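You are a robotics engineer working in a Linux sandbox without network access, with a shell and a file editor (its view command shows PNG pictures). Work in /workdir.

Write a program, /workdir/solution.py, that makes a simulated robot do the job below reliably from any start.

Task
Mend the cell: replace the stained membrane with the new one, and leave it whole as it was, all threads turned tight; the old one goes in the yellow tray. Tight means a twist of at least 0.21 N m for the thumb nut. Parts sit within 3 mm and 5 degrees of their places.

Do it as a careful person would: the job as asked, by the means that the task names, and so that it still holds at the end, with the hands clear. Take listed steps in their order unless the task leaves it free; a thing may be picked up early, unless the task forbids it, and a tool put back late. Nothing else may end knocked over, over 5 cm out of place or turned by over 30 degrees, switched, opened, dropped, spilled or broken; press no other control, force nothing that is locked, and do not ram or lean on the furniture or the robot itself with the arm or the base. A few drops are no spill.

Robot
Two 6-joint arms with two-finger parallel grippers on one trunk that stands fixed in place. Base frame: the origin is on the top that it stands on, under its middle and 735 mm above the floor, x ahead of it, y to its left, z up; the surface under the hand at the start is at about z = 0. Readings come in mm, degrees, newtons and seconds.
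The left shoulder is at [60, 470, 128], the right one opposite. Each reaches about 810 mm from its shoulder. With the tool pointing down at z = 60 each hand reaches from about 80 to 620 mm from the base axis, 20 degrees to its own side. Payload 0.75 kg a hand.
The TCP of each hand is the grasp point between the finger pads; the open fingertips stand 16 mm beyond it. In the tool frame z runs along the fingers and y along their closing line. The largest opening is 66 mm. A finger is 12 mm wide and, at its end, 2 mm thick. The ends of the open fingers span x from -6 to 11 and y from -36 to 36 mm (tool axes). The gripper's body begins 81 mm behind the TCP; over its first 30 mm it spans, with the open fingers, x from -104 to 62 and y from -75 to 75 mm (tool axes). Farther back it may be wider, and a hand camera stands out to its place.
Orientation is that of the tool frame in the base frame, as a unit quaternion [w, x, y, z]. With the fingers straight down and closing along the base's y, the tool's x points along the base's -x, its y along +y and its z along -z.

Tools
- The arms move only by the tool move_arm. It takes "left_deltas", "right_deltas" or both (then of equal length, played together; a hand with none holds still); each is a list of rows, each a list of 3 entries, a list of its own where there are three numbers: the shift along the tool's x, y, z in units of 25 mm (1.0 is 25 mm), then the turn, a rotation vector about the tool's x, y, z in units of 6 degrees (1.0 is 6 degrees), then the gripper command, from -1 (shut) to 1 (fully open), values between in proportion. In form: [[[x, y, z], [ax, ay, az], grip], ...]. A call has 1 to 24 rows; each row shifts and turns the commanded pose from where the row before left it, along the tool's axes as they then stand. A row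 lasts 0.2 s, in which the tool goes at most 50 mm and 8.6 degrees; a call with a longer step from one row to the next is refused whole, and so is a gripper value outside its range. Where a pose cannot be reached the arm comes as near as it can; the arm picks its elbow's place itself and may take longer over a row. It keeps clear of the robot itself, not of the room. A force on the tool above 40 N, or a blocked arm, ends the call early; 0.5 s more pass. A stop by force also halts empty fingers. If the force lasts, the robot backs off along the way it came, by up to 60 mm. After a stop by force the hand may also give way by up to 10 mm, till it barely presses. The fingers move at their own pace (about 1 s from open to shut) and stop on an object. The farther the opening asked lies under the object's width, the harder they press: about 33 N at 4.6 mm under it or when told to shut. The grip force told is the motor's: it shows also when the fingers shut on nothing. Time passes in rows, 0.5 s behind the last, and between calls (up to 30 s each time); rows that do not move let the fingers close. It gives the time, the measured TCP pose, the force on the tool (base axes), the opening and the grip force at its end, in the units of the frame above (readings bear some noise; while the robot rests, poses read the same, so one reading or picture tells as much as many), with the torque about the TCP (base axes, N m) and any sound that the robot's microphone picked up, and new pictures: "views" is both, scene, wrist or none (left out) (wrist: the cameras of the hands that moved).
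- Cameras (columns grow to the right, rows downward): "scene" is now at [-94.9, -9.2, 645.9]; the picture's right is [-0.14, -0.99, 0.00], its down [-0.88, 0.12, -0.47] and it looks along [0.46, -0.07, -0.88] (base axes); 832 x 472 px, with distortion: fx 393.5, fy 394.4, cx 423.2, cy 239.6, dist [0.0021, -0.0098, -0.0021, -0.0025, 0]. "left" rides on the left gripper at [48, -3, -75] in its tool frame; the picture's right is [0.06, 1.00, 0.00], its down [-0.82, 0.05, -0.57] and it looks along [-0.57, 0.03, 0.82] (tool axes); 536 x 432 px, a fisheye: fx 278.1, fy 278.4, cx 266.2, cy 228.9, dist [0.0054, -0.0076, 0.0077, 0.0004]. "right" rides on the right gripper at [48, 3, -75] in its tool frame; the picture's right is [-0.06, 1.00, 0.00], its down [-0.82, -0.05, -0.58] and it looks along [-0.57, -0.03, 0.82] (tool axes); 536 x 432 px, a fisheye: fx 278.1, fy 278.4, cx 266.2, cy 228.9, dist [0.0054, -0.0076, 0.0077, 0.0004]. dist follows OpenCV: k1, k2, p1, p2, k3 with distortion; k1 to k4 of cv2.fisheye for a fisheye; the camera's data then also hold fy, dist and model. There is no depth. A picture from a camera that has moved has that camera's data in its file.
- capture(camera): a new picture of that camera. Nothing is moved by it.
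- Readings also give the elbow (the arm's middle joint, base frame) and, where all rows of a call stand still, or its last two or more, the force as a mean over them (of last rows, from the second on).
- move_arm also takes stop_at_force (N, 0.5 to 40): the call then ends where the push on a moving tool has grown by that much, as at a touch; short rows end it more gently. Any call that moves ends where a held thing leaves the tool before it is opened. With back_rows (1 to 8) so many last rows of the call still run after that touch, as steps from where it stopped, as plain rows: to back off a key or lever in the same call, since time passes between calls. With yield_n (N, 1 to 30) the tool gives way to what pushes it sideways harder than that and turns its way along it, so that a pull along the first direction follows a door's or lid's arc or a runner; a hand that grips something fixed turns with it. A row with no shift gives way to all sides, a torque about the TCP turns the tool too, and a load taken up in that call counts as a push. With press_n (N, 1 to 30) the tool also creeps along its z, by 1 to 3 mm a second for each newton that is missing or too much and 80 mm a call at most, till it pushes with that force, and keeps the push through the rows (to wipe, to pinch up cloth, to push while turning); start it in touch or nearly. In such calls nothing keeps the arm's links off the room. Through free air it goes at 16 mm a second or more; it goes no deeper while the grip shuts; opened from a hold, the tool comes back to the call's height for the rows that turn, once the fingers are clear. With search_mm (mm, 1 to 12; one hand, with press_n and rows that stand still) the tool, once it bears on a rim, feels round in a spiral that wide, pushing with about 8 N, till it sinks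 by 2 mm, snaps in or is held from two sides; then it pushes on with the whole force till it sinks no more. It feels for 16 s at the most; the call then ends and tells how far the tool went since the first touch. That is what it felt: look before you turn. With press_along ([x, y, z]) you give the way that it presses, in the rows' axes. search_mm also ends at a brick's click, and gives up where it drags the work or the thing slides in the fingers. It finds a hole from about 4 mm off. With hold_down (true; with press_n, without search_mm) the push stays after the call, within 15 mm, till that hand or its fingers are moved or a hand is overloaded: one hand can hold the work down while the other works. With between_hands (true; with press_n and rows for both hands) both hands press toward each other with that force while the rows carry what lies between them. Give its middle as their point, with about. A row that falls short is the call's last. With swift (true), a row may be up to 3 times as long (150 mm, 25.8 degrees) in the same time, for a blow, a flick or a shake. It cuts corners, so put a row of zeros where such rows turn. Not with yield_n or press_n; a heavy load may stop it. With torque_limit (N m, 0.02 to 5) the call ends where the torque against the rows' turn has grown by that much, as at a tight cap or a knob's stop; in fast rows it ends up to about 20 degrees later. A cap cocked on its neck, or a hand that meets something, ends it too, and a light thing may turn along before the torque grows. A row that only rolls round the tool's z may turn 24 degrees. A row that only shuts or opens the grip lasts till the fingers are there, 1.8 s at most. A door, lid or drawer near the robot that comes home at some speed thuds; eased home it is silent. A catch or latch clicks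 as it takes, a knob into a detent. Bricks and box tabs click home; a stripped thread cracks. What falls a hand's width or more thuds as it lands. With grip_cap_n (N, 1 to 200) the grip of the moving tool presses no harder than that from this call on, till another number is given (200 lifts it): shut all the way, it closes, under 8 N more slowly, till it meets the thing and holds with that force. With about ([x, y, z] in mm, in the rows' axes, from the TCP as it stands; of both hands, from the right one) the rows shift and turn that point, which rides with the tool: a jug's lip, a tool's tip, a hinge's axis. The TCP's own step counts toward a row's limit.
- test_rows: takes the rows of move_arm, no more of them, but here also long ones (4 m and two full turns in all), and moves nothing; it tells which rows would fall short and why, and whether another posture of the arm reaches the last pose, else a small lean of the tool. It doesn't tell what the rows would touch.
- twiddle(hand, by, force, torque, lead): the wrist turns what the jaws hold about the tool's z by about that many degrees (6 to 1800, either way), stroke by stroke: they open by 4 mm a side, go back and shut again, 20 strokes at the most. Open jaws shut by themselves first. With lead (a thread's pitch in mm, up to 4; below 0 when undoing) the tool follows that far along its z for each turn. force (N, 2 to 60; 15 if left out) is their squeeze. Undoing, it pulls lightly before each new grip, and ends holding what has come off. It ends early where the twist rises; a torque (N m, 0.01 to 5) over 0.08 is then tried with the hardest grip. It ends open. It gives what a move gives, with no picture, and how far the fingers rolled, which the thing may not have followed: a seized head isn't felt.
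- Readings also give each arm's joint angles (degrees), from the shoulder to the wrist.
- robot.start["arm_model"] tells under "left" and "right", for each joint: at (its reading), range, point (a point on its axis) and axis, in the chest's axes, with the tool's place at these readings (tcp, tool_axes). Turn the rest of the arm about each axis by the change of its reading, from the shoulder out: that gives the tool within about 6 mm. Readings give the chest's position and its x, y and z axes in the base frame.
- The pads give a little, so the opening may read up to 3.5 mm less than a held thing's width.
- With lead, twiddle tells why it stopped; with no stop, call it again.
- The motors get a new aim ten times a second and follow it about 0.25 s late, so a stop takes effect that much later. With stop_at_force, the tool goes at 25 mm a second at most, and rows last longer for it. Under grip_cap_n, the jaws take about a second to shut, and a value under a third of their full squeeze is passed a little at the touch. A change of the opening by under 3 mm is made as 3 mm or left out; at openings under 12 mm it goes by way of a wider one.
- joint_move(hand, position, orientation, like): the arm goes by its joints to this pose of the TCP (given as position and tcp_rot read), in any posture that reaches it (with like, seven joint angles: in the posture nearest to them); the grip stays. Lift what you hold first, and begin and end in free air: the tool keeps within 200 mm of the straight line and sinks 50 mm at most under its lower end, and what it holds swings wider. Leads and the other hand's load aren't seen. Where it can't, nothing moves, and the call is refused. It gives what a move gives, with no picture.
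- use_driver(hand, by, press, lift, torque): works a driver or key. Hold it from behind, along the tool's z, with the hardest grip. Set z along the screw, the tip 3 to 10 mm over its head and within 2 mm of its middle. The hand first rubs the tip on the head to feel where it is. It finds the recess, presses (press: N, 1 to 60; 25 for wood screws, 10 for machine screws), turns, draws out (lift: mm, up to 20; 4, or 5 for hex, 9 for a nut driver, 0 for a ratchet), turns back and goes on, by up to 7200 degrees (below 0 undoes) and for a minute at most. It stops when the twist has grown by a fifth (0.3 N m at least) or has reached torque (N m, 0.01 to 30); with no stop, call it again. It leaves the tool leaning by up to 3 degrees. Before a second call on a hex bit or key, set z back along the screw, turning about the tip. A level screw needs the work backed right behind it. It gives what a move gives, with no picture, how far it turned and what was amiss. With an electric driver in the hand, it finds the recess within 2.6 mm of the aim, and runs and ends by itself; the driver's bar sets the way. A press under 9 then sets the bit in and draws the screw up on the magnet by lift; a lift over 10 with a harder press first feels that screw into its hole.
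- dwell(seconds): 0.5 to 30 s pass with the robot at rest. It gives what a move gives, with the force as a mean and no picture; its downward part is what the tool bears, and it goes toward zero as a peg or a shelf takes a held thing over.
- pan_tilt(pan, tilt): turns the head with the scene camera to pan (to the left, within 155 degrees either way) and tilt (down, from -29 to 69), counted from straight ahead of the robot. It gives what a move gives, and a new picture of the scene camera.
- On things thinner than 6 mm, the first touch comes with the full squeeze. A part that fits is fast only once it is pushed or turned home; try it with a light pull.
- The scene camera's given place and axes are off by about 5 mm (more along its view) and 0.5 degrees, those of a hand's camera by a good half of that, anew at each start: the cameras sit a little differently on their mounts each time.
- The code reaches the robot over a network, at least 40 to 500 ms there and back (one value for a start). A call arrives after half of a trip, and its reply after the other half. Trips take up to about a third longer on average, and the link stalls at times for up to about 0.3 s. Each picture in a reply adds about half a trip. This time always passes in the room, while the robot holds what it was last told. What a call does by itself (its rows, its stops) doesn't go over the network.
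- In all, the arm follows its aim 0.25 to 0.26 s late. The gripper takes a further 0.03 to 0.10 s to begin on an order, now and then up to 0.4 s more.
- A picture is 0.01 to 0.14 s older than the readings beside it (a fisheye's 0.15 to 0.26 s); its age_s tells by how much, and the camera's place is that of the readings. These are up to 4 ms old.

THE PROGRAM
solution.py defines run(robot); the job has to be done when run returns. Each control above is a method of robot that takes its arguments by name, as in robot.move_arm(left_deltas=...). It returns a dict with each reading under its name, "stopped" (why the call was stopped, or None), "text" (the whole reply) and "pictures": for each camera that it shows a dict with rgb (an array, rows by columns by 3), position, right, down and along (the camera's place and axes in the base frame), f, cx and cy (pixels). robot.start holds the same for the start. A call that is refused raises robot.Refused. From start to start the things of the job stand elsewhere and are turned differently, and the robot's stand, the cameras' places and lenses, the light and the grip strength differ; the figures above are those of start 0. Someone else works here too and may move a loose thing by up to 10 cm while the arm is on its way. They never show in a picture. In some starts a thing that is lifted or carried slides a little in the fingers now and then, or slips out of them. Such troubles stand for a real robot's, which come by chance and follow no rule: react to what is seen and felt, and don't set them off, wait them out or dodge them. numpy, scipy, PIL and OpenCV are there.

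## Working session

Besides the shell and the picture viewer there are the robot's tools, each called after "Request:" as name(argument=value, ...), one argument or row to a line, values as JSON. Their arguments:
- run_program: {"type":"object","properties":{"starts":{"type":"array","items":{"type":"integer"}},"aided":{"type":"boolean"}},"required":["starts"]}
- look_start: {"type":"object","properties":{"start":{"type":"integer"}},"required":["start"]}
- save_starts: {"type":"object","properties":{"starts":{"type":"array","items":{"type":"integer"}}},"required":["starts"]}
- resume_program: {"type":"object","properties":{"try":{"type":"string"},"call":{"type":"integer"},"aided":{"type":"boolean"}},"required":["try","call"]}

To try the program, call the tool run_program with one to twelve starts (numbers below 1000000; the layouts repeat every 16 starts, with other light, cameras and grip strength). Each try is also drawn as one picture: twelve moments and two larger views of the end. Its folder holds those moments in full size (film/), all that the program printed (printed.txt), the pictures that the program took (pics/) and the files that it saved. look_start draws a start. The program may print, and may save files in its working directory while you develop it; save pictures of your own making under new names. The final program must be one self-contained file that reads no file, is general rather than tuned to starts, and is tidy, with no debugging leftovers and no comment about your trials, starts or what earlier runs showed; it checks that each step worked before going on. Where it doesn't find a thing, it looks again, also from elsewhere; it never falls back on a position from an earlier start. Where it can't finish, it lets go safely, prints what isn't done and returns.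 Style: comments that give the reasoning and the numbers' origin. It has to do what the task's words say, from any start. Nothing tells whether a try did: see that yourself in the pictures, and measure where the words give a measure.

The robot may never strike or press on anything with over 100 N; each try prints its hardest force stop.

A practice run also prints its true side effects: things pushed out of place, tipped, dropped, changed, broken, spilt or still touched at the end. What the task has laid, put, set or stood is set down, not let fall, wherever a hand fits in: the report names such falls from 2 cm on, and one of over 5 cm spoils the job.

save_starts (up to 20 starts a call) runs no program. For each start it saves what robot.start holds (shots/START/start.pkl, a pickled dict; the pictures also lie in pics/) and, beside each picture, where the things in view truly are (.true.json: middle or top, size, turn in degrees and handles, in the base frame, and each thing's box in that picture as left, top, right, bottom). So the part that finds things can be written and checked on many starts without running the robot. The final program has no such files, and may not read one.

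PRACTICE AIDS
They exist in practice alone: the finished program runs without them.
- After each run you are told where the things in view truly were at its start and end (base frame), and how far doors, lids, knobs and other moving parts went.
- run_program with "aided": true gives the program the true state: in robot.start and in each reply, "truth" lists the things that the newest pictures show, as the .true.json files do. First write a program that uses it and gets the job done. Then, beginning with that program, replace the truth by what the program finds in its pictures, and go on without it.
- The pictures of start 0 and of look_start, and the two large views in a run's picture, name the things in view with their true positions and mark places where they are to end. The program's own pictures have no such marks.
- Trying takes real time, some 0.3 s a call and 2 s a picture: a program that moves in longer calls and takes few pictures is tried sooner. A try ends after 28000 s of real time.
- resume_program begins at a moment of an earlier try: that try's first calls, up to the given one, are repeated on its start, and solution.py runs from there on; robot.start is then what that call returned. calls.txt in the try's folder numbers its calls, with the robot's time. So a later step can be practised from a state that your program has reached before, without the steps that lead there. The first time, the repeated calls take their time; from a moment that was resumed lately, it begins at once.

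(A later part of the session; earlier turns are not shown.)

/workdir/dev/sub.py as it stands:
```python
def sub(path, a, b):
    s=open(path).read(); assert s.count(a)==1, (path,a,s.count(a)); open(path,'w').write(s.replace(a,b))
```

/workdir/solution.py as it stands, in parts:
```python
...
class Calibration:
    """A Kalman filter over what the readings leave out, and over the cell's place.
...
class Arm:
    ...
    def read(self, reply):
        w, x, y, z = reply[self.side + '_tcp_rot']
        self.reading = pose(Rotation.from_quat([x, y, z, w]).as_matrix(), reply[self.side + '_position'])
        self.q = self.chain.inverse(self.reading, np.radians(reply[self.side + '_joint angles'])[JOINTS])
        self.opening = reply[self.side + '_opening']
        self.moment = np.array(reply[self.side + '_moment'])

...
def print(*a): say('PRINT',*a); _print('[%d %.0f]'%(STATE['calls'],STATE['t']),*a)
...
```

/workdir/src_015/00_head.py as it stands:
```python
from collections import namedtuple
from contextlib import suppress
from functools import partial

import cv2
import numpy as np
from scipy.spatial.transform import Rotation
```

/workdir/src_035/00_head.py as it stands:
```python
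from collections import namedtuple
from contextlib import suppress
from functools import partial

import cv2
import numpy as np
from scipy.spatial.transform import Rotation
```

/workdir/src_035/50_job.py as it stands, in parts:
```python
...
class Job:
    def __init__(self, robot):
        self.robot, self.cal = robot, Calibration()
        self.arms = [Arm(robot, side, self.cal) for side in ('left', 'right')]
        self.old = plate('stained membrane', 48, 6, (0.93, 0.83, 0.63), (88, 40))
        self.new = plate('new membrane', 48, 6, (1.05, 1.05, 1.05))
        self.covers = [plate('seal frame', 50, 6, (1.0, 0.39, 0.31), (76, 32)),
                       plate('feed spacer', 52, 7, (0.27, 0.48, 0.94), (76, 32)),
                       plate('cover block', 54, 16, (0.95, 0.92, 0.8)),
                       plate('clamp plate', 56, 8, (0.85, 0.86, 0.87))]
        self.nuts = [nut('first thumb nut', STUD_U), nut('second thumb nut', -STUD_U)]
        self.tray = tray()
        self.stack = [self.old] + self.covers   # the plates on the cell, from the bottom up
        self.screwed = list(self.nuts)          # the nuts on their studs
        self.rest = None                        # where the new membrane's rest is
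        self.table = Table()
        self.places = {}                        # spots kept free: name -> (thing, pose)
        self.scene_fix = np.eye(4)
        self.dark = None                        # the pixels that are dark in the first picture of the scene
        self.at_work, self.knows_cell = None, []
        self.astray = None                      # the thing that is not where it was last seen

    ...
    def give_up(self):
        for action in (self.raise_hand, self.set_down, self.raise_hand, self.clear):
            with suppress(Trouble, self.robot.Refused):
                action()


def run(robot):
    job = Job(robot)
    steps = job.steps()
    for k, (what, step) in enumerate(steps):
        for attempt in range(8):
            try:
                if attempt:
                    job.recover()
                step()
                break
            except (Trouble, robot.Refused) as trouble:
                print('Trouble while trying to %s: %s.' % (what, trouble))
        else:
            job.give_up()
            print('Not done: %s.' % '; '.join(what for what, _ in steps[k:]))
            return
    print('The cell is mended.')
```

```bash
cd /workdir; cat src/10_geom.py src/20_vision.py
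```

```text
# ---------------------------------------------------------------- geometry

def pose(R=None, p=(0, 0, 0)):
    T = np.eye(4)
    T[:3, 3] = p
    if R is not None:
        T[:3, :3] = R
    return T


def shift(x=0.0, y=0.0, z=0.0):
    return pose(None, (x, y, z))


def inv(T):
    return pose(T[:3, :3].T, -T[:3, :3].T @ T[:3, 3])


def app(T, P):
    return np.asarray(P, float) @ T[:3, :3].T + T[:3, 3]


def rot(v):
    return Rotation.from_rotvec(v).as_matrix()


def rotvec(R):
    return Rotation.from_matrix(R[:3, :3]).as_rotvec()


def turn(axis, degrees):
    return pose(rot(np.eye(3)['xyz'.index(axis)] * np.radians(degrees)))


def flat(x, y, z, yaw):
    """A level pose."""
    return shift(x, y, z) @ turn('z', yaw)


def yaw_of(T):
    return np.degrees(np.arctan2(T[1, 0], T[0, 0]))


def levelled(T, z):
    return flat(T[0, 3], T[1, 3], z, yaw_of(T))


def turned_like(T, other):
    return T @ turn('z', yaw_of(other) - yaw_of(T))


def heading(T, point):
    """The level pose T, turned to have its x towards the point."""
    x, y = point - T[:2, 3]
    return flat(*T[:3, 3], np.degrees(np.arctan2(y, x)))


def tilt_of(T):
    return np.degrees(np.arccos(np.clip(T[2, 2], -1, 1)))


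def nudge(T, x):
    """T after a small shift x[:3] and turn x[3:] in its own axes."""
    return T @ pose(rot(x[3:]), x[:3])


def gap(A, B):
    """The nudge that takes A to B."""
    D = inv(A) @ B
    return np.r_[D[:3, 3], rotvec(D)]


def spread(xy, z, tilt, yaw):
    """Standard deviations of a pose, from mm and degrees."""
    return np.r_[xy, xy, z, np.radians([tilt, tilt, yaw])]


def orthonormal(R):
    u, _, vt = np.linalg.svd(np.asarray(R, float))
    return u @ vt


DOWN = turn('x', 180)  # takes a level frame to a tool that points down


# ---------------------------------------------------------------- pictures

class View:
    """A picture with its lens model; T is the camera's pose as read."""

    def __init__(self, pic):
        self.rgb = np.asarray(pic['rgb'])
        self.h, self.w = self.rgb.shape[:2]
        self.T = pose(orthonormal(np.array([pic['right'], pic['down'], pic['along']]).T), pic['position'])
        self.f = np.array([pic['f'], pic.get('fy', pic['f'])])
        self.c = np.array([pic['cx'], pic['cy']])
        self.k = np.r_[pic.get('dist', []), np.zeros(5)]
        self.fisheye = pic.get('model') == 'fisheye'
        self.img = cv2.GaussianBlur(self.rgb.astype(np.float32), (0, 0), 0.7)
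        self.blind = np.zeros((self.h, self.w), bool)  # pixels that hide the things looked for
        self.maps = {}

    def _stretch(self, angle):
        k, a = self.k, angle * angle
        return 1 + a * (k[0] + a * (k[1] + a * (k[2] + a * k[3])))

    def px(self, P):
        """Pixels of points in the camera's frame."""
        P, k = np.asarray(P, float), self.k
        if self.fisheye:
            r = np.hypot(P[..., 0], P[..., 1]) + 1e-9
            angle = np.arctan2(r, P[..., 2])
            return P[..., :2] * (angle * self._stretch(angle) / r)[..., None] * self.f + self.c
        depth = np.maximum(P[..., 2], 1e-3)
        x, y = np.clip(P[..., 0] / depth, -2, 2), np.clip(P[..., 1] / depth, -2, 2)
        r2 = x * x + y * y
        g = 1 + r2 * (k[0] + r2 * (k[1] + r2 * k[4]))
        return np.stack([x * g + 2 * k[2] * x * y + k[3] * (r2 + 2 * x * x),
                         y * g + k[2] * (r2 + 2 * y * y) + 2 * k[3] * x * y], -1) * self.f + self.c

    def sample(self, uv):
        """Colours at subpixel places."""
        m = uv.reshape(len(uv), -1, 2).astype(np.float32)
        out = cv2.remap(self.img, m[..., 0], m[..., 1], cv2.INTER_LINEAR, borderMode=cv2.BORDER_REPLICATE)
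        return out.reshape(uv.shape[:-1] + (3,))

    def clear(self, uv):
        """Which places are inside the picture and not hidden; also their row and column."""
        col = np.clip(np.rint(uv[..., 0]), 0, self.w - 1).astype(int)
        row = np.clip(np.rint(uv[..., 1]), 0, self.h - 1).astype(int)
        inside = (col > 1) & (col < self.w - 2) & (row > 1) & (row < self.h - 2)
        return inside & ~self.blind[row, col], row, col

    def cover(self, P, margin=3):
        """Mask of the outline P (camera frame), grown by margin pixels."""
        t = np.linspace(0, 1, 10, endpoint=False)[:, None, None]
        outline = (P + t * (np.roll(P, -1, 0) - P)).transpose(1, 0, 2).reshape(-1, 3)
        mask = np.zeros((self.h, self.w), np.uint8)
        points = np.rint(self.px(outline)).astype(np.int32)
        cv2.fillPoly(mask, [points], 1)
        cv2.polylines(mask, [points], True, 1, 2 * margin + 1)
        return mask > 0

    def edges(self, slack):
        if slack not in self.maps:
            self.maps[slack] = edge_maps(self.img, slack)
        return self.maps[slack]

    def balanced(self, colours, guess=1.0):
        """Colours freed of the camera's cast; the bare table, which fills most of a picture, is 1.

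        An overexposed channel is taken to be as in the guessed colour, but at most a fifth brighter.
        """
        some = self.img[::4, ::4].reshape(-1, 3)
        ratio = colours / np.median(some[some.min(1) >= np.percentile(some.min(1), 65)], 0)
        expected = (ratio / guess).max(-1, keepdims=True) * guess
        return np.where(colours > 248, np.minimum(expected, 1.2 * ratio), ratio)

    def plan(self, camera, z, x, y):
        """The plane at height z as seen from straight above, rows along x and columns along y (2 mm each)."""
        X, Y = np.meshgrid(np.repeat(x, 2) + np.tile([-0.5, 0.5], len(x)),
                           np.repeat(y, 2) + np.tile([-0.5, 0.5], len(y)), indexing='ij')
        P = app(inv(camera), np.stack([X, Y, np.full_like(X, z)], -1))
        uv = self.px(P)
        seen = self.clear(uv)[0] & (P[..., 2] > 0)
        return cv2.resize(self.sample(uv), (len(y), len(x)), interpolation=cv2.INTER_AREA), seen[::2, ::2]


def tone_of(rgb):
    """Redness, blueness and (counting for less, as shade changes it) lightness of colours; white is 0."""
    r, g, b = np.moveaxis(np.log((np.asarray(rgb) + 0.1) / 1.1), -1, 0)
    return np.stack([r - g, b - g, 0.2 * g], -1)


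def edge_maps(img, slack):
    """For 12 directions: how well each pixel lies within slack pixels of such an edge."""
    g = np.log(img + 25)
    gx, gy = cv2.Sobel(g, cv2.CV_32F, 1, 0) / 8, cv2.Sobel(g, cv2.CV_32F, 0, 1) / 8
    xx, xy, yy = (cv2.GaussianBlur((a * b).mean(2), (0, 0), 0.8) for a, b in ((gx, gx), (gx, gy), (gy, gy)))
    energy, angle = np.hypot(xx - yy, 2 * xy), 0.5 * np.arctan2(2 * xy, xx - yy)
    # Saturates at 2 % a pixel, so that a faint white edge counts like a black one.
    strength = energy / (energy + 0.02 ** 2)
    disc = cv2.getStructuringElement(cv2.MORPH_ELLIPSE, (2 * slack + 1,) * 2)
    maps = []
    for b in range(12):
        c = np.cos(angle - np.float32(b * np.pi / 12))
        for _ in range(4):
            c *= c
        maps.append(cv2.GaussianBlur(cv2.dilate(strength * c, disc), (0, 0), 0.6 * slack + 0.3))
    return np.array(maps)


def direction_bins(across, down):
    """Which of the edge maps belongs to an edge that runs this way in a picture."""
    return np.rint(np.arctan2(down, across) / np.pi * 12 + 6).astype(int) % 12


class Shape:
    """Points along a thing's edges, and the boxes and upright cylinders that hide them."""

    def __init__(self):
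        self.P, self.D = np.zeros((0, 3)), np.zeros((0, 3))
        self.boxes, self.cylinders = [], []

    def _add(self, P, D):
        self.P, self.D = np.vstack([self.P, P]), np.vstack([self.D, np.broadcast_to(D, P.shape)])

    def line(self, a, b, step=6.0):
        a, b = np.array(a, float), np.array(b, float)
        length = np.linalg.norm(b - a)
        n = max(1, int(length / step))
        self._add(a + (np.arange(n)[:, None] + 0.5) / n * (b - a), (b - a) / length)

    def ring(self, u, radius, z, n=14):
        a = np.arange(n) * 2 * np.pi / n
        self._add(np.stack([u + radius * np.cos(a), radius * np.sin(a), z + 0 * a], 1),
                  np.stack([-np.sin(a), np.cos(a), 0 * a], 1))

    def rectangle(self, length, width, z, u=0.0, step=6.0):
        corners = corners_of(length, width, z) + [u, 0, 0]
        for i in range(4):
            self.line(corners[i - 1], corners[i], step)

    def box(self, length, width, z0, z1, u=0.0):
        self.boxes.append(np.array([[u - length / 2, -width / 2, z0], [u + length / 2, width / 2, z1]]))

    def cylinder(self, u, radius, z0, z1):
        self.cylinders.append((np.array([u, 0.0]), radius, z0, z1))

    def visible(self, C):
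        """Edge points and their directions that a camera sees; C is the thing's pose in its frame."""
        eye, P, D = inv(C)[:3, 3], [self.P], [self.D]
        for centre, radius, z0, z1 in self.cylinders:  # their flanks depend on the viewpoint
            e = eye[:2] - centre
            if np.hypot(*e) > 2 * radius:
                z = np.arange(z0 + 2, z1 - 1, 4.0)
                for a in np.arctan2(e[1], e[0]) + np.array([-1, 1]) * np.arccos(radius / np.hypot(*e)):
                    P.append(np.c_[np.tile(centre + radius * np.array([np.cos(a), np.sin(a)]), (len(z), 1)), z])
                    D.append(np.tile([0, 0, 1.0], (len(z), 1)))
        P, D = np.vstack(P), np.vstack(D)
        d = eye - P
        d[np.abs(d) < 1e-9] = 1e-9
        hidden = np.zeros(len(P), bool)
        skin = 0.05  # a solid does not hide its own surface
        for low, high in self.boxes:
            a, b = (low + skin - P) / d, (high - skin - P) / d
            hidden |= np.maximum(np.minimum(a, b).max(1), 0) < np.minimum(np.maximum(a, b).min(1), 1)
        for centre, radius, z0, z1 in self.cylinders:
            a, b = (z0 + skin - P[:, 2]) / d[:, 2], (z1 - skin - P[:, 2]) / d[:, 2]
            t0, t1 = np.maximum(np.minimum(a, b), 0), np.minimum(np.maximum(a, b), 1)
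            t = np.clip(((centre - P[:, :2]) * d[:, :2]).sum(1) / (d[:, :2] ** 2).sum(1), t0, np.maximum(t0, t1))
            hidden |= (t0 < t1) & (np.linalg.norm(P[:, :2] + t[:, None] * d[:, :2] - centre, axis=1) < radius - skin)
        return P[~hidden], D[~hidden]


def corners_of(length, width, z):
    return np.array([[a * length / 2, b * width / 2, z] for a, b in ((1, 1), (-1, 1), (-1, -1), (1, -1))])


def search(view, shape, C, cov, n=3000):
    """Of poses drawn about C, the one whose edges lie best on the picture's; ever finer."""
    rng = np.random.default_rng(0)
    root = np.linalg.cholesky(cov)
    best = [C]
    for slack, scale in ((4, 1.2), (2, 0.3), (1, 0.1)):
        maps, found = view.edges(slack), []
        for B in best:
            P, D = shape.visible(B)
            x = rng.normal(size=(n // len(best), 6)) @ root.T * scale
            x[0] = 0
            Rs, ts = B[:3, :3] @ rot(x[:, 3:]), app(B, x[:, :3])
            ok, row, col = view.clear(view.px(P @ Rs.transpose(0, 2, 1) + ts[:, None]))
            t = view.px(app(B, P + D)) - view.px(app(B, P))
            score = np.where(ok, maps[direction_bins(*t.T), row, col], 0.3).mean(1)
            found += [(score[k], pose(Rs[k], ts[k])) for k in np.argsort(-score)[:6]]
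        best = [T for _, T in sorted(found, key=lambda f: -f[0])[:6]]
    return best[0]


def edge_offsets(view, shape, C, sigma):
    """For each visible edge point: its normal, the offset along it to the likeliest edge, a weight."""
    P, D = shape.visible(C)
    uv = view.px(app(C, P))
    t = view.px(app(C, P + D)) - uv
    length = np.linalg.norm(t, axis=1)
    ok = view.clear(uv)[0] & (length > 0.15)
    P, uv, t = P[ok], uv[ok], t[ok] / length[ok, None]
    normal = np.stack([-t[:, 1], t[:, 0]], 1)
    if not len(P):
        return P, normal, np.zeros(0), np.zeros(0)
    reach = np.ceil(2.5 * sigma + 2)
    s = np.arange(-reach, reach + 0.1, 0.5)
    across = uv[:, None] + s[:, None] * normal[:, None]
    profile = view.sample(across[:, :, None] + np.arange(-2, 3)[:, None] * t[:, None, None]).mean(2)
    g = np.linalg.norm(profile[:, 2:] - profile[:, :-2], axis=2) / np.sqrt(3) * view.clear(across[:, 1:-1])[0]
    before, here, after = g[:, :-2], g[:, 1:-1], g[:, 2:]
    peak = (here >= before) & (here > after) & (before > 0) & (after > 0)
    offset = peak * (s[2:-2] + 0.25 * (before - after) / np.minimum(before - 2 * here + after, -1e-6))
    # Three grey levels a pixel is about where an edge rises out of the grain.
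    weight = peak * here ** 2 / (here ** 2 + 3.0 ** 2) * np.exp(-0.5 * (offset / sigma) ** 2)
    pick = np.arange(len(P)), weight.argmax(1)
    return P, normal, offset[pick], weight[pick]


Fit = namedtuple('Fit', 'C cov quality count')


def fit(view, shape, C0, cov, start=None):
    """The pose that lays the shape's edges on the picture's, given the prior C0, cov."""
    C = search(view, shape, C0, cov) if start is None else start
    prior = np.linalg.inv(cov)
    for sigma in (3, 2, 1.5, 1, 1, 0.8, 0.8):
        P, normal, offset, weight = edge_offsets(view, shape, C, sigma)
        uv = view.px(app(C, P))
        J = np.stack([((view.px(app(nudge(C, e * 1e-4), P)) - uv) * normal).sum(1) * 1e4 for e in np.eye(6)], 1)
        info = J.T @ (J * weight[:, None]) / sigma ** 2 + prior
        C = nudge(C, np.linalg.solve(info, J.T @ (weight * offset) / sigma ** 2 - prior @ gap(C0, C)))
    return Fit(C, np.linalg.inv(info), weight.mean() if len(P) else 0.0, len(P))
```

```bash
cd /workdir; cat src/30_things.py src/35_table.py
```

```text
# ---------------------------------------------------------------- the things

# Sizes in mm, as measured in pictures from the hand cameras. A thing's frame lies in the middle of
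# its underside, with x along its length.
LENGTH = 132                    # of each plate
STUD_U = 52                     # the studs, and each plate's holes, from the middle
STUD_TOP = 95.5
LEDGE = 83                      # where a stud's thread ends and its wider shank begins
SEAT = 42                       # the lowest plate lies at this height
NUT_HEAD = 7                    # a nut's knurled head begins this far above its foot
NUT_MIDDLE = 11.5               # the middle of that head
NUT_R = 14.2                    # over the knurl
BOSS_R = 8.5                    # of the boss under the head
GRIP_U = 3                      # a plate held here has its near hole straight under the camera
BLACK = (0.25, 0.25, 0.25)


class Thing:
    """Something to be found by its edges and by its colour (RGB, with the table as 1)."""

    def __init__(self, name, length, width, height, colour):
        self.name, self.length, self.width, self.height = name, length, width, height
        self.colour = np.array(colour)
        self.shape = Shape()
        self.paint = None       # points on the top that have the colour
        self.marks = []         # (u, radius) of the rings on the top that no chance match has
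        self.round = length == width
        self.T = None           # where it was last seen or put
        self.flat = True        # whether it lies flat on something of known height
        self.tip = 0            # a fallen nut's pose is T @ tipped(tip)

    def likeness(self, colours, view=None):
        """From 0 to 1: how like its own these colours are, which may be as they stand in a picture."""
        tones, own = tone_of(view.balanced(colours, self.colour) if view else colours), tone_of(self.colour)
        sigma = 0.06 + 0.25 * np.linalg.norm(own)  # a strong colour varies more with the light than a pale one
        return np.exp(-0.5 * ((tones - own) ** 2).sum(-1) / sigma ** 2)

    def match(self, view, C):
        """From 0 to 1: whether the picture has the thing's colour and marks where C puts them."""
        uv = view.px(app(C, self.paint))
        ok = view.clear(uv)[0]
        if not ok.any():
            return 0.0
        evidence = [1.0]
        for u, radius in self.marks:
            ring = Shape()
            ring.ring(u, radius, self.height)
            weight = edge_offsets(view, ring, C, 1.0)[3]
            evidence.append(weight.mean() if len(weight) > 4 else 0.5)
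        return self.likeness(view.sample(uv), view)[ok].mean() * np.sqrt(min(evidence))

    def hides(self, view, C):
        """The pixels that it covers; a plate's near hole leaves some free."""
        hidden, hole = np.zeros_like(view.blind), np.full_like(view.blind, not self.round)
        for z in (0, self.height / 2, self.height):
            rim = Shape()
            rim.ring(STUD_U, 4.6, z)
            hole &= view.cover(app(C, rim.P), 0)
            hidden |= view.cover(app(C, corners_of(self.length, self.width, z)))
        return hidden & ~hole

    def corners(self):
        return block(self.length, self.width, 0, self.height)


def block(length, width, z0, z1):
    return np.vstack([corners_of(length, width, z) for z in (z0, z1)])


def grid(us, vs, z):
    return np.array([[u, v, z] for u in us for v in vs], float)


def plate(name, width, height, colour, window=None):
    thing = Thing(name, LENGTH, width, height, colour)
    thing.window, thing.marks = window, [(-STUD_U, 5), (STUD_U, 5)]
    thing.shape.box(LENGTH, width, 0, height)
    for z in (0, height):
        thing.shape.rectangle(LENGTH, width, z)
    for u in (-STUD_U, STUD_U):
        thing.shape.ring(u, 5, height)
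    if window:
        thing.shape.rectangle(*window, height)
    thing.paint = grid((-60, -49, 49, 60), (-17, -10, 10, 17), height)
    if not window:
        thing.paint = np.vstack([thing.paint, grid((-30, -10, 10, 30), (-17, 0, 17), height)])
    return thing


def add_nut(shape, u, z):
    shape.ring(u, 4.6, z + 17, 12)  # the bore
    shape.ring(u, NUT_R, z + 16.5, 24)
    shape.ring(u, NUT_R, z + NUT_HEAD, 24)
    shape.cylinder(u, NUT_R, z + NUT_HEAD, z + 16.5)


def nut(name, u):
    thing = Thing(name, 28, 28, 17, BLACK)
    thing.u = u  # its stud's place along the cell
    add_nut(thing.shape, 0, 0)
    thing.shape.ring(0, 4.6, 0, 12)
    thing.shape.ring(0, BOSS_R, 0, 20)
    thing.shape.cylinder(0, BOSS_R, 0, NUT_HEAD)
    thing.paint, thing.marks = grid((-7, 7), (-7, 7), 15), [(0, NUT_R)]
    return thing


def tipped(degrees):
    """The pose of a nut that rests tipped so far towards x, with the middle of its head over the origin."""
    s, c = np.sin(np.radians(degrees)), np.cos(np.radians(degrees))
    height = max(r * s + z * c for r, z in ((BOSS_R, NUT_MIDDLE), (NUT_R, 5.5), (NUT_R, -5.5)))
    return shift(z=height) @ turn('y', degrees) @ shift(z=-NUT_MIDDLE)


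def tray():
    thing = Thing('yellow tray', 190, 110, 28, (0.83, 0.68, 0.21))
    thing.shape.rectangle(189, 109, 28)
    # Just inside its rim and its foot, so that a fit to the wrong edge has some of them on the table.
    walls = Shape()
    walls.rectangle(182, 102, 28, step=30)
    walls.rectangle(178, 98, 2, step=30)
    thing.paint = walls.P
    return thing


def cell_shape(plates, nuts):
    """The cell with these plates on it, from the bottom up, and nuts at these places along it."""
    shape = Shape()
    for length, width, top in ((159, 68.5, 28.3), (205, 23, 5.5)):  # the base, and its tabs for the bolts
        shape.rectangle(length, width, top)
        shape.box(length, width, 0, top)
    shape.box(LENGTH, 44, 0, SEAT)
    if not plates:
        shape.rectangle(LENGTH, 44, SEAT)
        shape.rectangle(76, 32, SEAT)  # the grey support under the membrane
    z = SEAT
    for thing in plates:
        shape.box(LENGTH, thing.width, z, z + thing.height)
        z += thing.height
        shape.rectangle(LENGTH, thing.width, z)
    if plates and plates[-1].window:
        shape.rectangle(*plates[-1].window, z)
    for u in (-STUD_U, STUD_U):
        if u in nuts:
            add_nut(shape, u, z)
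        else:
            shape.ring(u, 3.05, STUD_TOP, 20)  # the flat inside the chamfer
            shape.cylinder(u, 4, max(z, LEDGE), STUD_TOP - 1)
    return shape


def whole_cell(plates):
    """The cell as it stands at first; its two nuts, dark grey to the scene camera, give it away."""
    thing = Thing('cell', 205, 69, SEAT + sum(p.height for p in plates) + 17, (0.35, 0.35, 0.35))
    thing.shape = cell_shape(plates, (-STUD_U, STUD_U))
    thing.paint = grid((-STUD_U - 7, -STUD_U + 7, STUD_U - 7, STUD_U + 7), (-7, 7), thing.height)
    thing.marks = [(-STUD_U, NUT_R), (STUD_U, NUT_R)]
    return thing


def sweep(view, camera, thing, z, centre, reach, count):
    """The likeliest level poses of a thing that lies at height z within reach of centre, best first."""
    pad = int(thing.length / 4 + thing.width / 8) + 3
    x, y = (c + 2.0 * np.arange(-reach // 2 - pad, reach // 2 + pad) for c in centre)
    img, seen = view.plan(camera, z + thing.height, x, y)
    seen = cv2.erode(seen.astype(np.uint8), np.ones((5, 5))) > 0
    edges = np.where(seen, edge_maps(img, 1), np.float32(0.2))
    colour = np.where(seen, thing.likeness(img, view), 0.4).astype(np.float32)

    def mean(layers, P):
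        cells = np.rint(P[:, :2] / 2).astype(int) + pad
        return sum(m[r:r + len(x) - 2 * pad, c:c + len(y) - 2 * pad] for m, (r, c) in zip(layers, cells)) / len(P)

    top = thing.shape.P[:, 2] == thing.height
    best, best_yaw = 0, 0
    for yaw in range(0, 1 if thing.round else 180, 3):
        R = turn('z', yaw)
        D = app(R, thing.shape.D[top])
        score = mean([edges[b] for b in direction_bins(D[:, 1], D[:, 0])], app(R, thing.shape.P[top]))
        score *= mean([colour] * len(thing.paint), app(R, thing.paint))
        best, best_yaw = np.maximum(score, best), np.where(score > best, yaw, best_yaw)
    found = []
    for _ in range(count):
        r, c = np.unravel_index(best.argmax(), best.shape)
        found.append(flat(x[r + pad], y[c + pad], z, best_yaw[r, c]))
        best[max(r - 5, 0):r + 6, max(c - 5, 0):c + 6] = 0
    return found


def spot(view, camera, thing, heights, centre, reach, doubt):
    """Scores and poses of what looks like the thing, best first; doubt is that of the camera's pose."""
    found = []
    for z in heights:
        for T in sweep(view, camera, thing, z, centre, reach, reach // 20):
            C = inv(camera) @ T
            # To a hand's camera the sweep's grain is many pixels, so that takes a search first.
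            seen = fit(view, thing.shape, C, np.diag(doubt ** 2), start=None if view.fisheye else C)
            T = camera @ seen.C
            found.append((seen.quality * thing.match(view, seen.C), T, min(heights, key=lambda h: abs(h - T[2, 3]))))
    return sorted(found, key=lambda f: -f[0])


def how_it_lies(view, camera, nut, T):
    """The likeliest way in which a nut lies at about the level pose T: its score, that pose and its tip."""
    found = []
    for tip in (0, 46, 90, 180):  # upright, on its boss and its rim, on its side, upside down
        lie = tipped(tip)
        J = np.stack([gap(lie, nudge(np.eye(4), e * 1e-5) @ lie) * 1e5 for e in np.eye(6)], 1)
        for yaw in range(0, 360, 45) if tip % 180 else [0]:
            C = inv(camera) @ T @ turn('z', yaw) @ lie
            seen = fit(view, nut.shape, C, J @ np.diag(spread(4, 1.5, 1.5, 15) ** 2) @ J.T)
            # Edges are counted, not averaged: an upturned nut shows all that an upright one does, and its boss.
            score = (seen.quality - 0.3) * seen.count * nut.match(view, seen.C)
            found.append((score, levelled(camera @ seen.C @ inv(lie), T[2, 3]), tip))
    return max(found, key=lambda f: f[0])


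class Table:
    """Where on the table there is room, from pictures of the scene camera."""
    X, Y = np.arange(-40, 470, 2.0), np.arange(-460, 460, 2.0)

    def __init__(self):
        self.strange = np.ones((len(self.X), len(self.Y)), bool)  # neither bare nor a known thing

    def mask(self, outlines):
        mask = np.zeros(self.strange.shape, np.uint8)
        for P in outlines:
            cells = np.rint((P[:, 1::-1] - [self.Y[0], self.X[0]]) / 2).astype(np.int32)
            cv2.fillConvexPoly(mask, cv2.convexHull(cells), 1)
        return mask

    def update(self, view, camera, things, links):
        """Takes in a picture, but for what the links of the arms hide. Both are given by their corners."""
        img, seen = view.plan(camera, 0, self.X, self.Y)
        # Bare table is near white and has no sharp edges; soft shadows darken it by up to a half.
        tinted = np.linalg.norm(tone_of(view.balanced(img)), axis=-1) > 0.15
        busy = ~seen | tinted | (edge_maps(img, 0).max(0) > 0.7)
        eye = camera[:3, 3]

        def behind(P):
            return eye + (P - eye) * eye[2] / np.maximum(eye[2] - P[:, 2:], 100)

        known = self.mask([np.vstack([P, behind(P)]) for P in things])
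        known = cv2.dilate(known, cv2.getStructuringElement(cv2.MORPH_ELLIPSE, (21, 21)))  # and their shadows
        self.strange = np.where(self.mask(map(behind, links)), self.strange, busy & (known == 0))

    def patches(self):
        """All that is strange, and the patches of it that are large enough to be of any height."""
        _, labels, stats, _ = cv2.connectedComponentsWithStats((~self.strange).astype(np.uint8), connectivity=4)
        closed = labels != 1 + stats[1:, cv2.CC_STAT_AREA].argmax()  # a white thing shows only its outline
        strange = cv2.morphologyEx(closed.astype(np.uint8), cv2.MORPH_OPEN, np.ones((3, 3)))
        _, labels, stats, _ = cv2.connectedComponentsWithStats(strange)
        # Under 25 by 25 mm it is a shadow's edge or something flat.
        return strange > 0, (strange > 0) & (stats[labels, cv2.CC_STAT_AREA] > 150)

    @staticmethod
    def touches(mask, P):
        """For each place of the origin: whether the outline P would meet the mask."""
        size = int(np.abs(P).max() / 2) + 1
        kernel = np.zeros((2 * size + 1,) * 2, np.float32)
        cv2.fillConvexPoly(kernel, np.rint(P[:, 1::-1] / 2 + size).astype(np.int32), 1)
        return cv2.filter2D(mask.astype(np.float32), -1, kernel, borderType=cv2.BORDER_REPLICATE) > 3

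    @staticmethod
    def needs(thing, air, leaning=False):
        """Outlines of a thing and of the fingers, which stand 7 mm off it and are 17 mm thick further up."""
        parts = [(thing.length, thing.width, 0), (24, thing.width + 44, 0)]
        if leaning:  # such a hand is low over this much
            parts.append((170, 70, 55))
        return [corners_of(length + 2 * air, width + 2 * air, 0) + [u, 0, 0] for length, width, u in parts]

    def room(self, thing, arms, near, low, high, kept, fussy=True, leaning=False):
        """The level pose most like near at which these arms can put the thing down and take it up.

        low and high are outlines of what the gripper's body clears and does not; kept, of other spots.
        Unless fussy, it takes a spot that is just large enough. A leaning hand leans along the pose's x.
        """
        strange, large = self.patches()
        tall = large | (self.mask(high) > 0)
        taken = tall | (self.mask(low) > 0)
        prices = [(taken, 5, np.inf)] + fussy * [(taken, 16, 60), (strange, 5, 100), (self.mask(kept), 0, 500)]
        X, Y = np.meshgrid(self.X, self.Y, indexing='ij')
        # The gripper's body, with 10 mm of air; leaning, it has to clear the sides of the cell too.
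        air, u = (25, 70) if leaning else (10, GRIP_U - 21)
        body = corners_of(104 + 62 + 2 * air, 150 + 2 * air, 0) + [u, 0, 0]
        best, least = None, np.inf
        for extra in (0, 20, -20, 40, -40):
            T = near @ turn('z', extra)
            R = turn('z', yaw_of(T))
            cost = np.hypot(X - T[0, 3], Y - T[1, 3]) + 4 * abs(extra)  # counted in mm of way
            for mask, air, price in prices:
                cost[np.any([self.touches(mask, app(R, P)) for P in self.needs(thing, air, leaning)], 0)] += price
            # The arm keeps off the camera's mast; a fallen nut may have to be taken from any side.
            cost[(np.hypot(X, Y) < (140 if leaning else 115)) | (X < 50)] = np.inf
            for arm in arms:
                distance = np.hypot(X - arm.shoulder[0], Y - arm.shoulder[1])
                cost[self.touches(tall, app(R if leaning else turn('z', yaw_of(arm.facing(T))), body))] = np.inf
                cost[(distance > REACH - 15) | (distance < 215)] = np.inf
            if cost.min() < least:
                r, c = np.unravel_index(cost.argmin(), cost.shape)
                best, least = flat(X[r, c], Y[r, c], 0, yaw_of(T)), cost.min()
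        return best
```

```bash
cd /workdir; python3 - <<'EOF'
import sys
sys.path.insert(0,'dev')
from sub import sub
p='src/00_head.py'
s=open(p).read()
doc='''"""Mends the cell: replaces its stained membrane with the new one.

Two thumb nuts clamp a stack of plates on two studs. The nuts come off, the four plates above the
membrane are piled up beside the cell, the stained membrane goes in the tray, and everything goes
back in reverse with the new one; last, both nuts are tightened by the wrist's torque.

Things are found by fitting their edges to the pictures. The readings are off by more than the
1 mm of play between a plate's hole and its stud, so each look at the cell also calibrates the arm.
Each step checks itself; after trouble, what has gone astray is looked for and the step begun again.
"""
'''
if not s.startswith('"""'):
    open(p,'w').write(doc+s)
sub('src/50_job.py','''            with suppress(Trouble, self.robot.Refused):
                action()''','''            with suppress(*self.troubles):
                action()''')
sub('src/50_job.py','''            except (Trouble, robot.Refused) as trouble:''','''            except job.troubles as trouble:''')
sub('src/50_job.py','''        self.robot, self.cal = robot, Calibration()
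''','''        self.robot, self.cal = robot, Calibration()
        self.troubles = Trouble, robot.Refused, ValueError, cv2.error  # the last two: a picture with nothing to fit
''')
EOF
python3 dev/lint.py; cat src/*.py > solution.py; python3 -c "import solution; print('ok')"; grep -n "troubles" solution.py; wc solution.py; awk 'length>120' solution.py | head; python3 -m pyflakes solution.py 2>/dev/null | head; grep -n -i -E "start [0-9]|trial|tried|debug|truth|open\(" solution.py
```

```text
undefined set()
unused defs set() unused attrs set() unused names {'PER_ARM', 'MOST_TRIM'}
unknown attrs set()
long lines []
ok
989:        self.troubles = Trouble, robot.Refused, ValueError, cv2.error  # the last two: a picture with nothing to fit
1749:            with suppress(*self.troubles):
1763:            except job.troubles as trouble:
 1769 10733 82509 solution.py
1436:        Where it sticks, it is tried ever farther aside. Returns the place at which it sank, or None.
```

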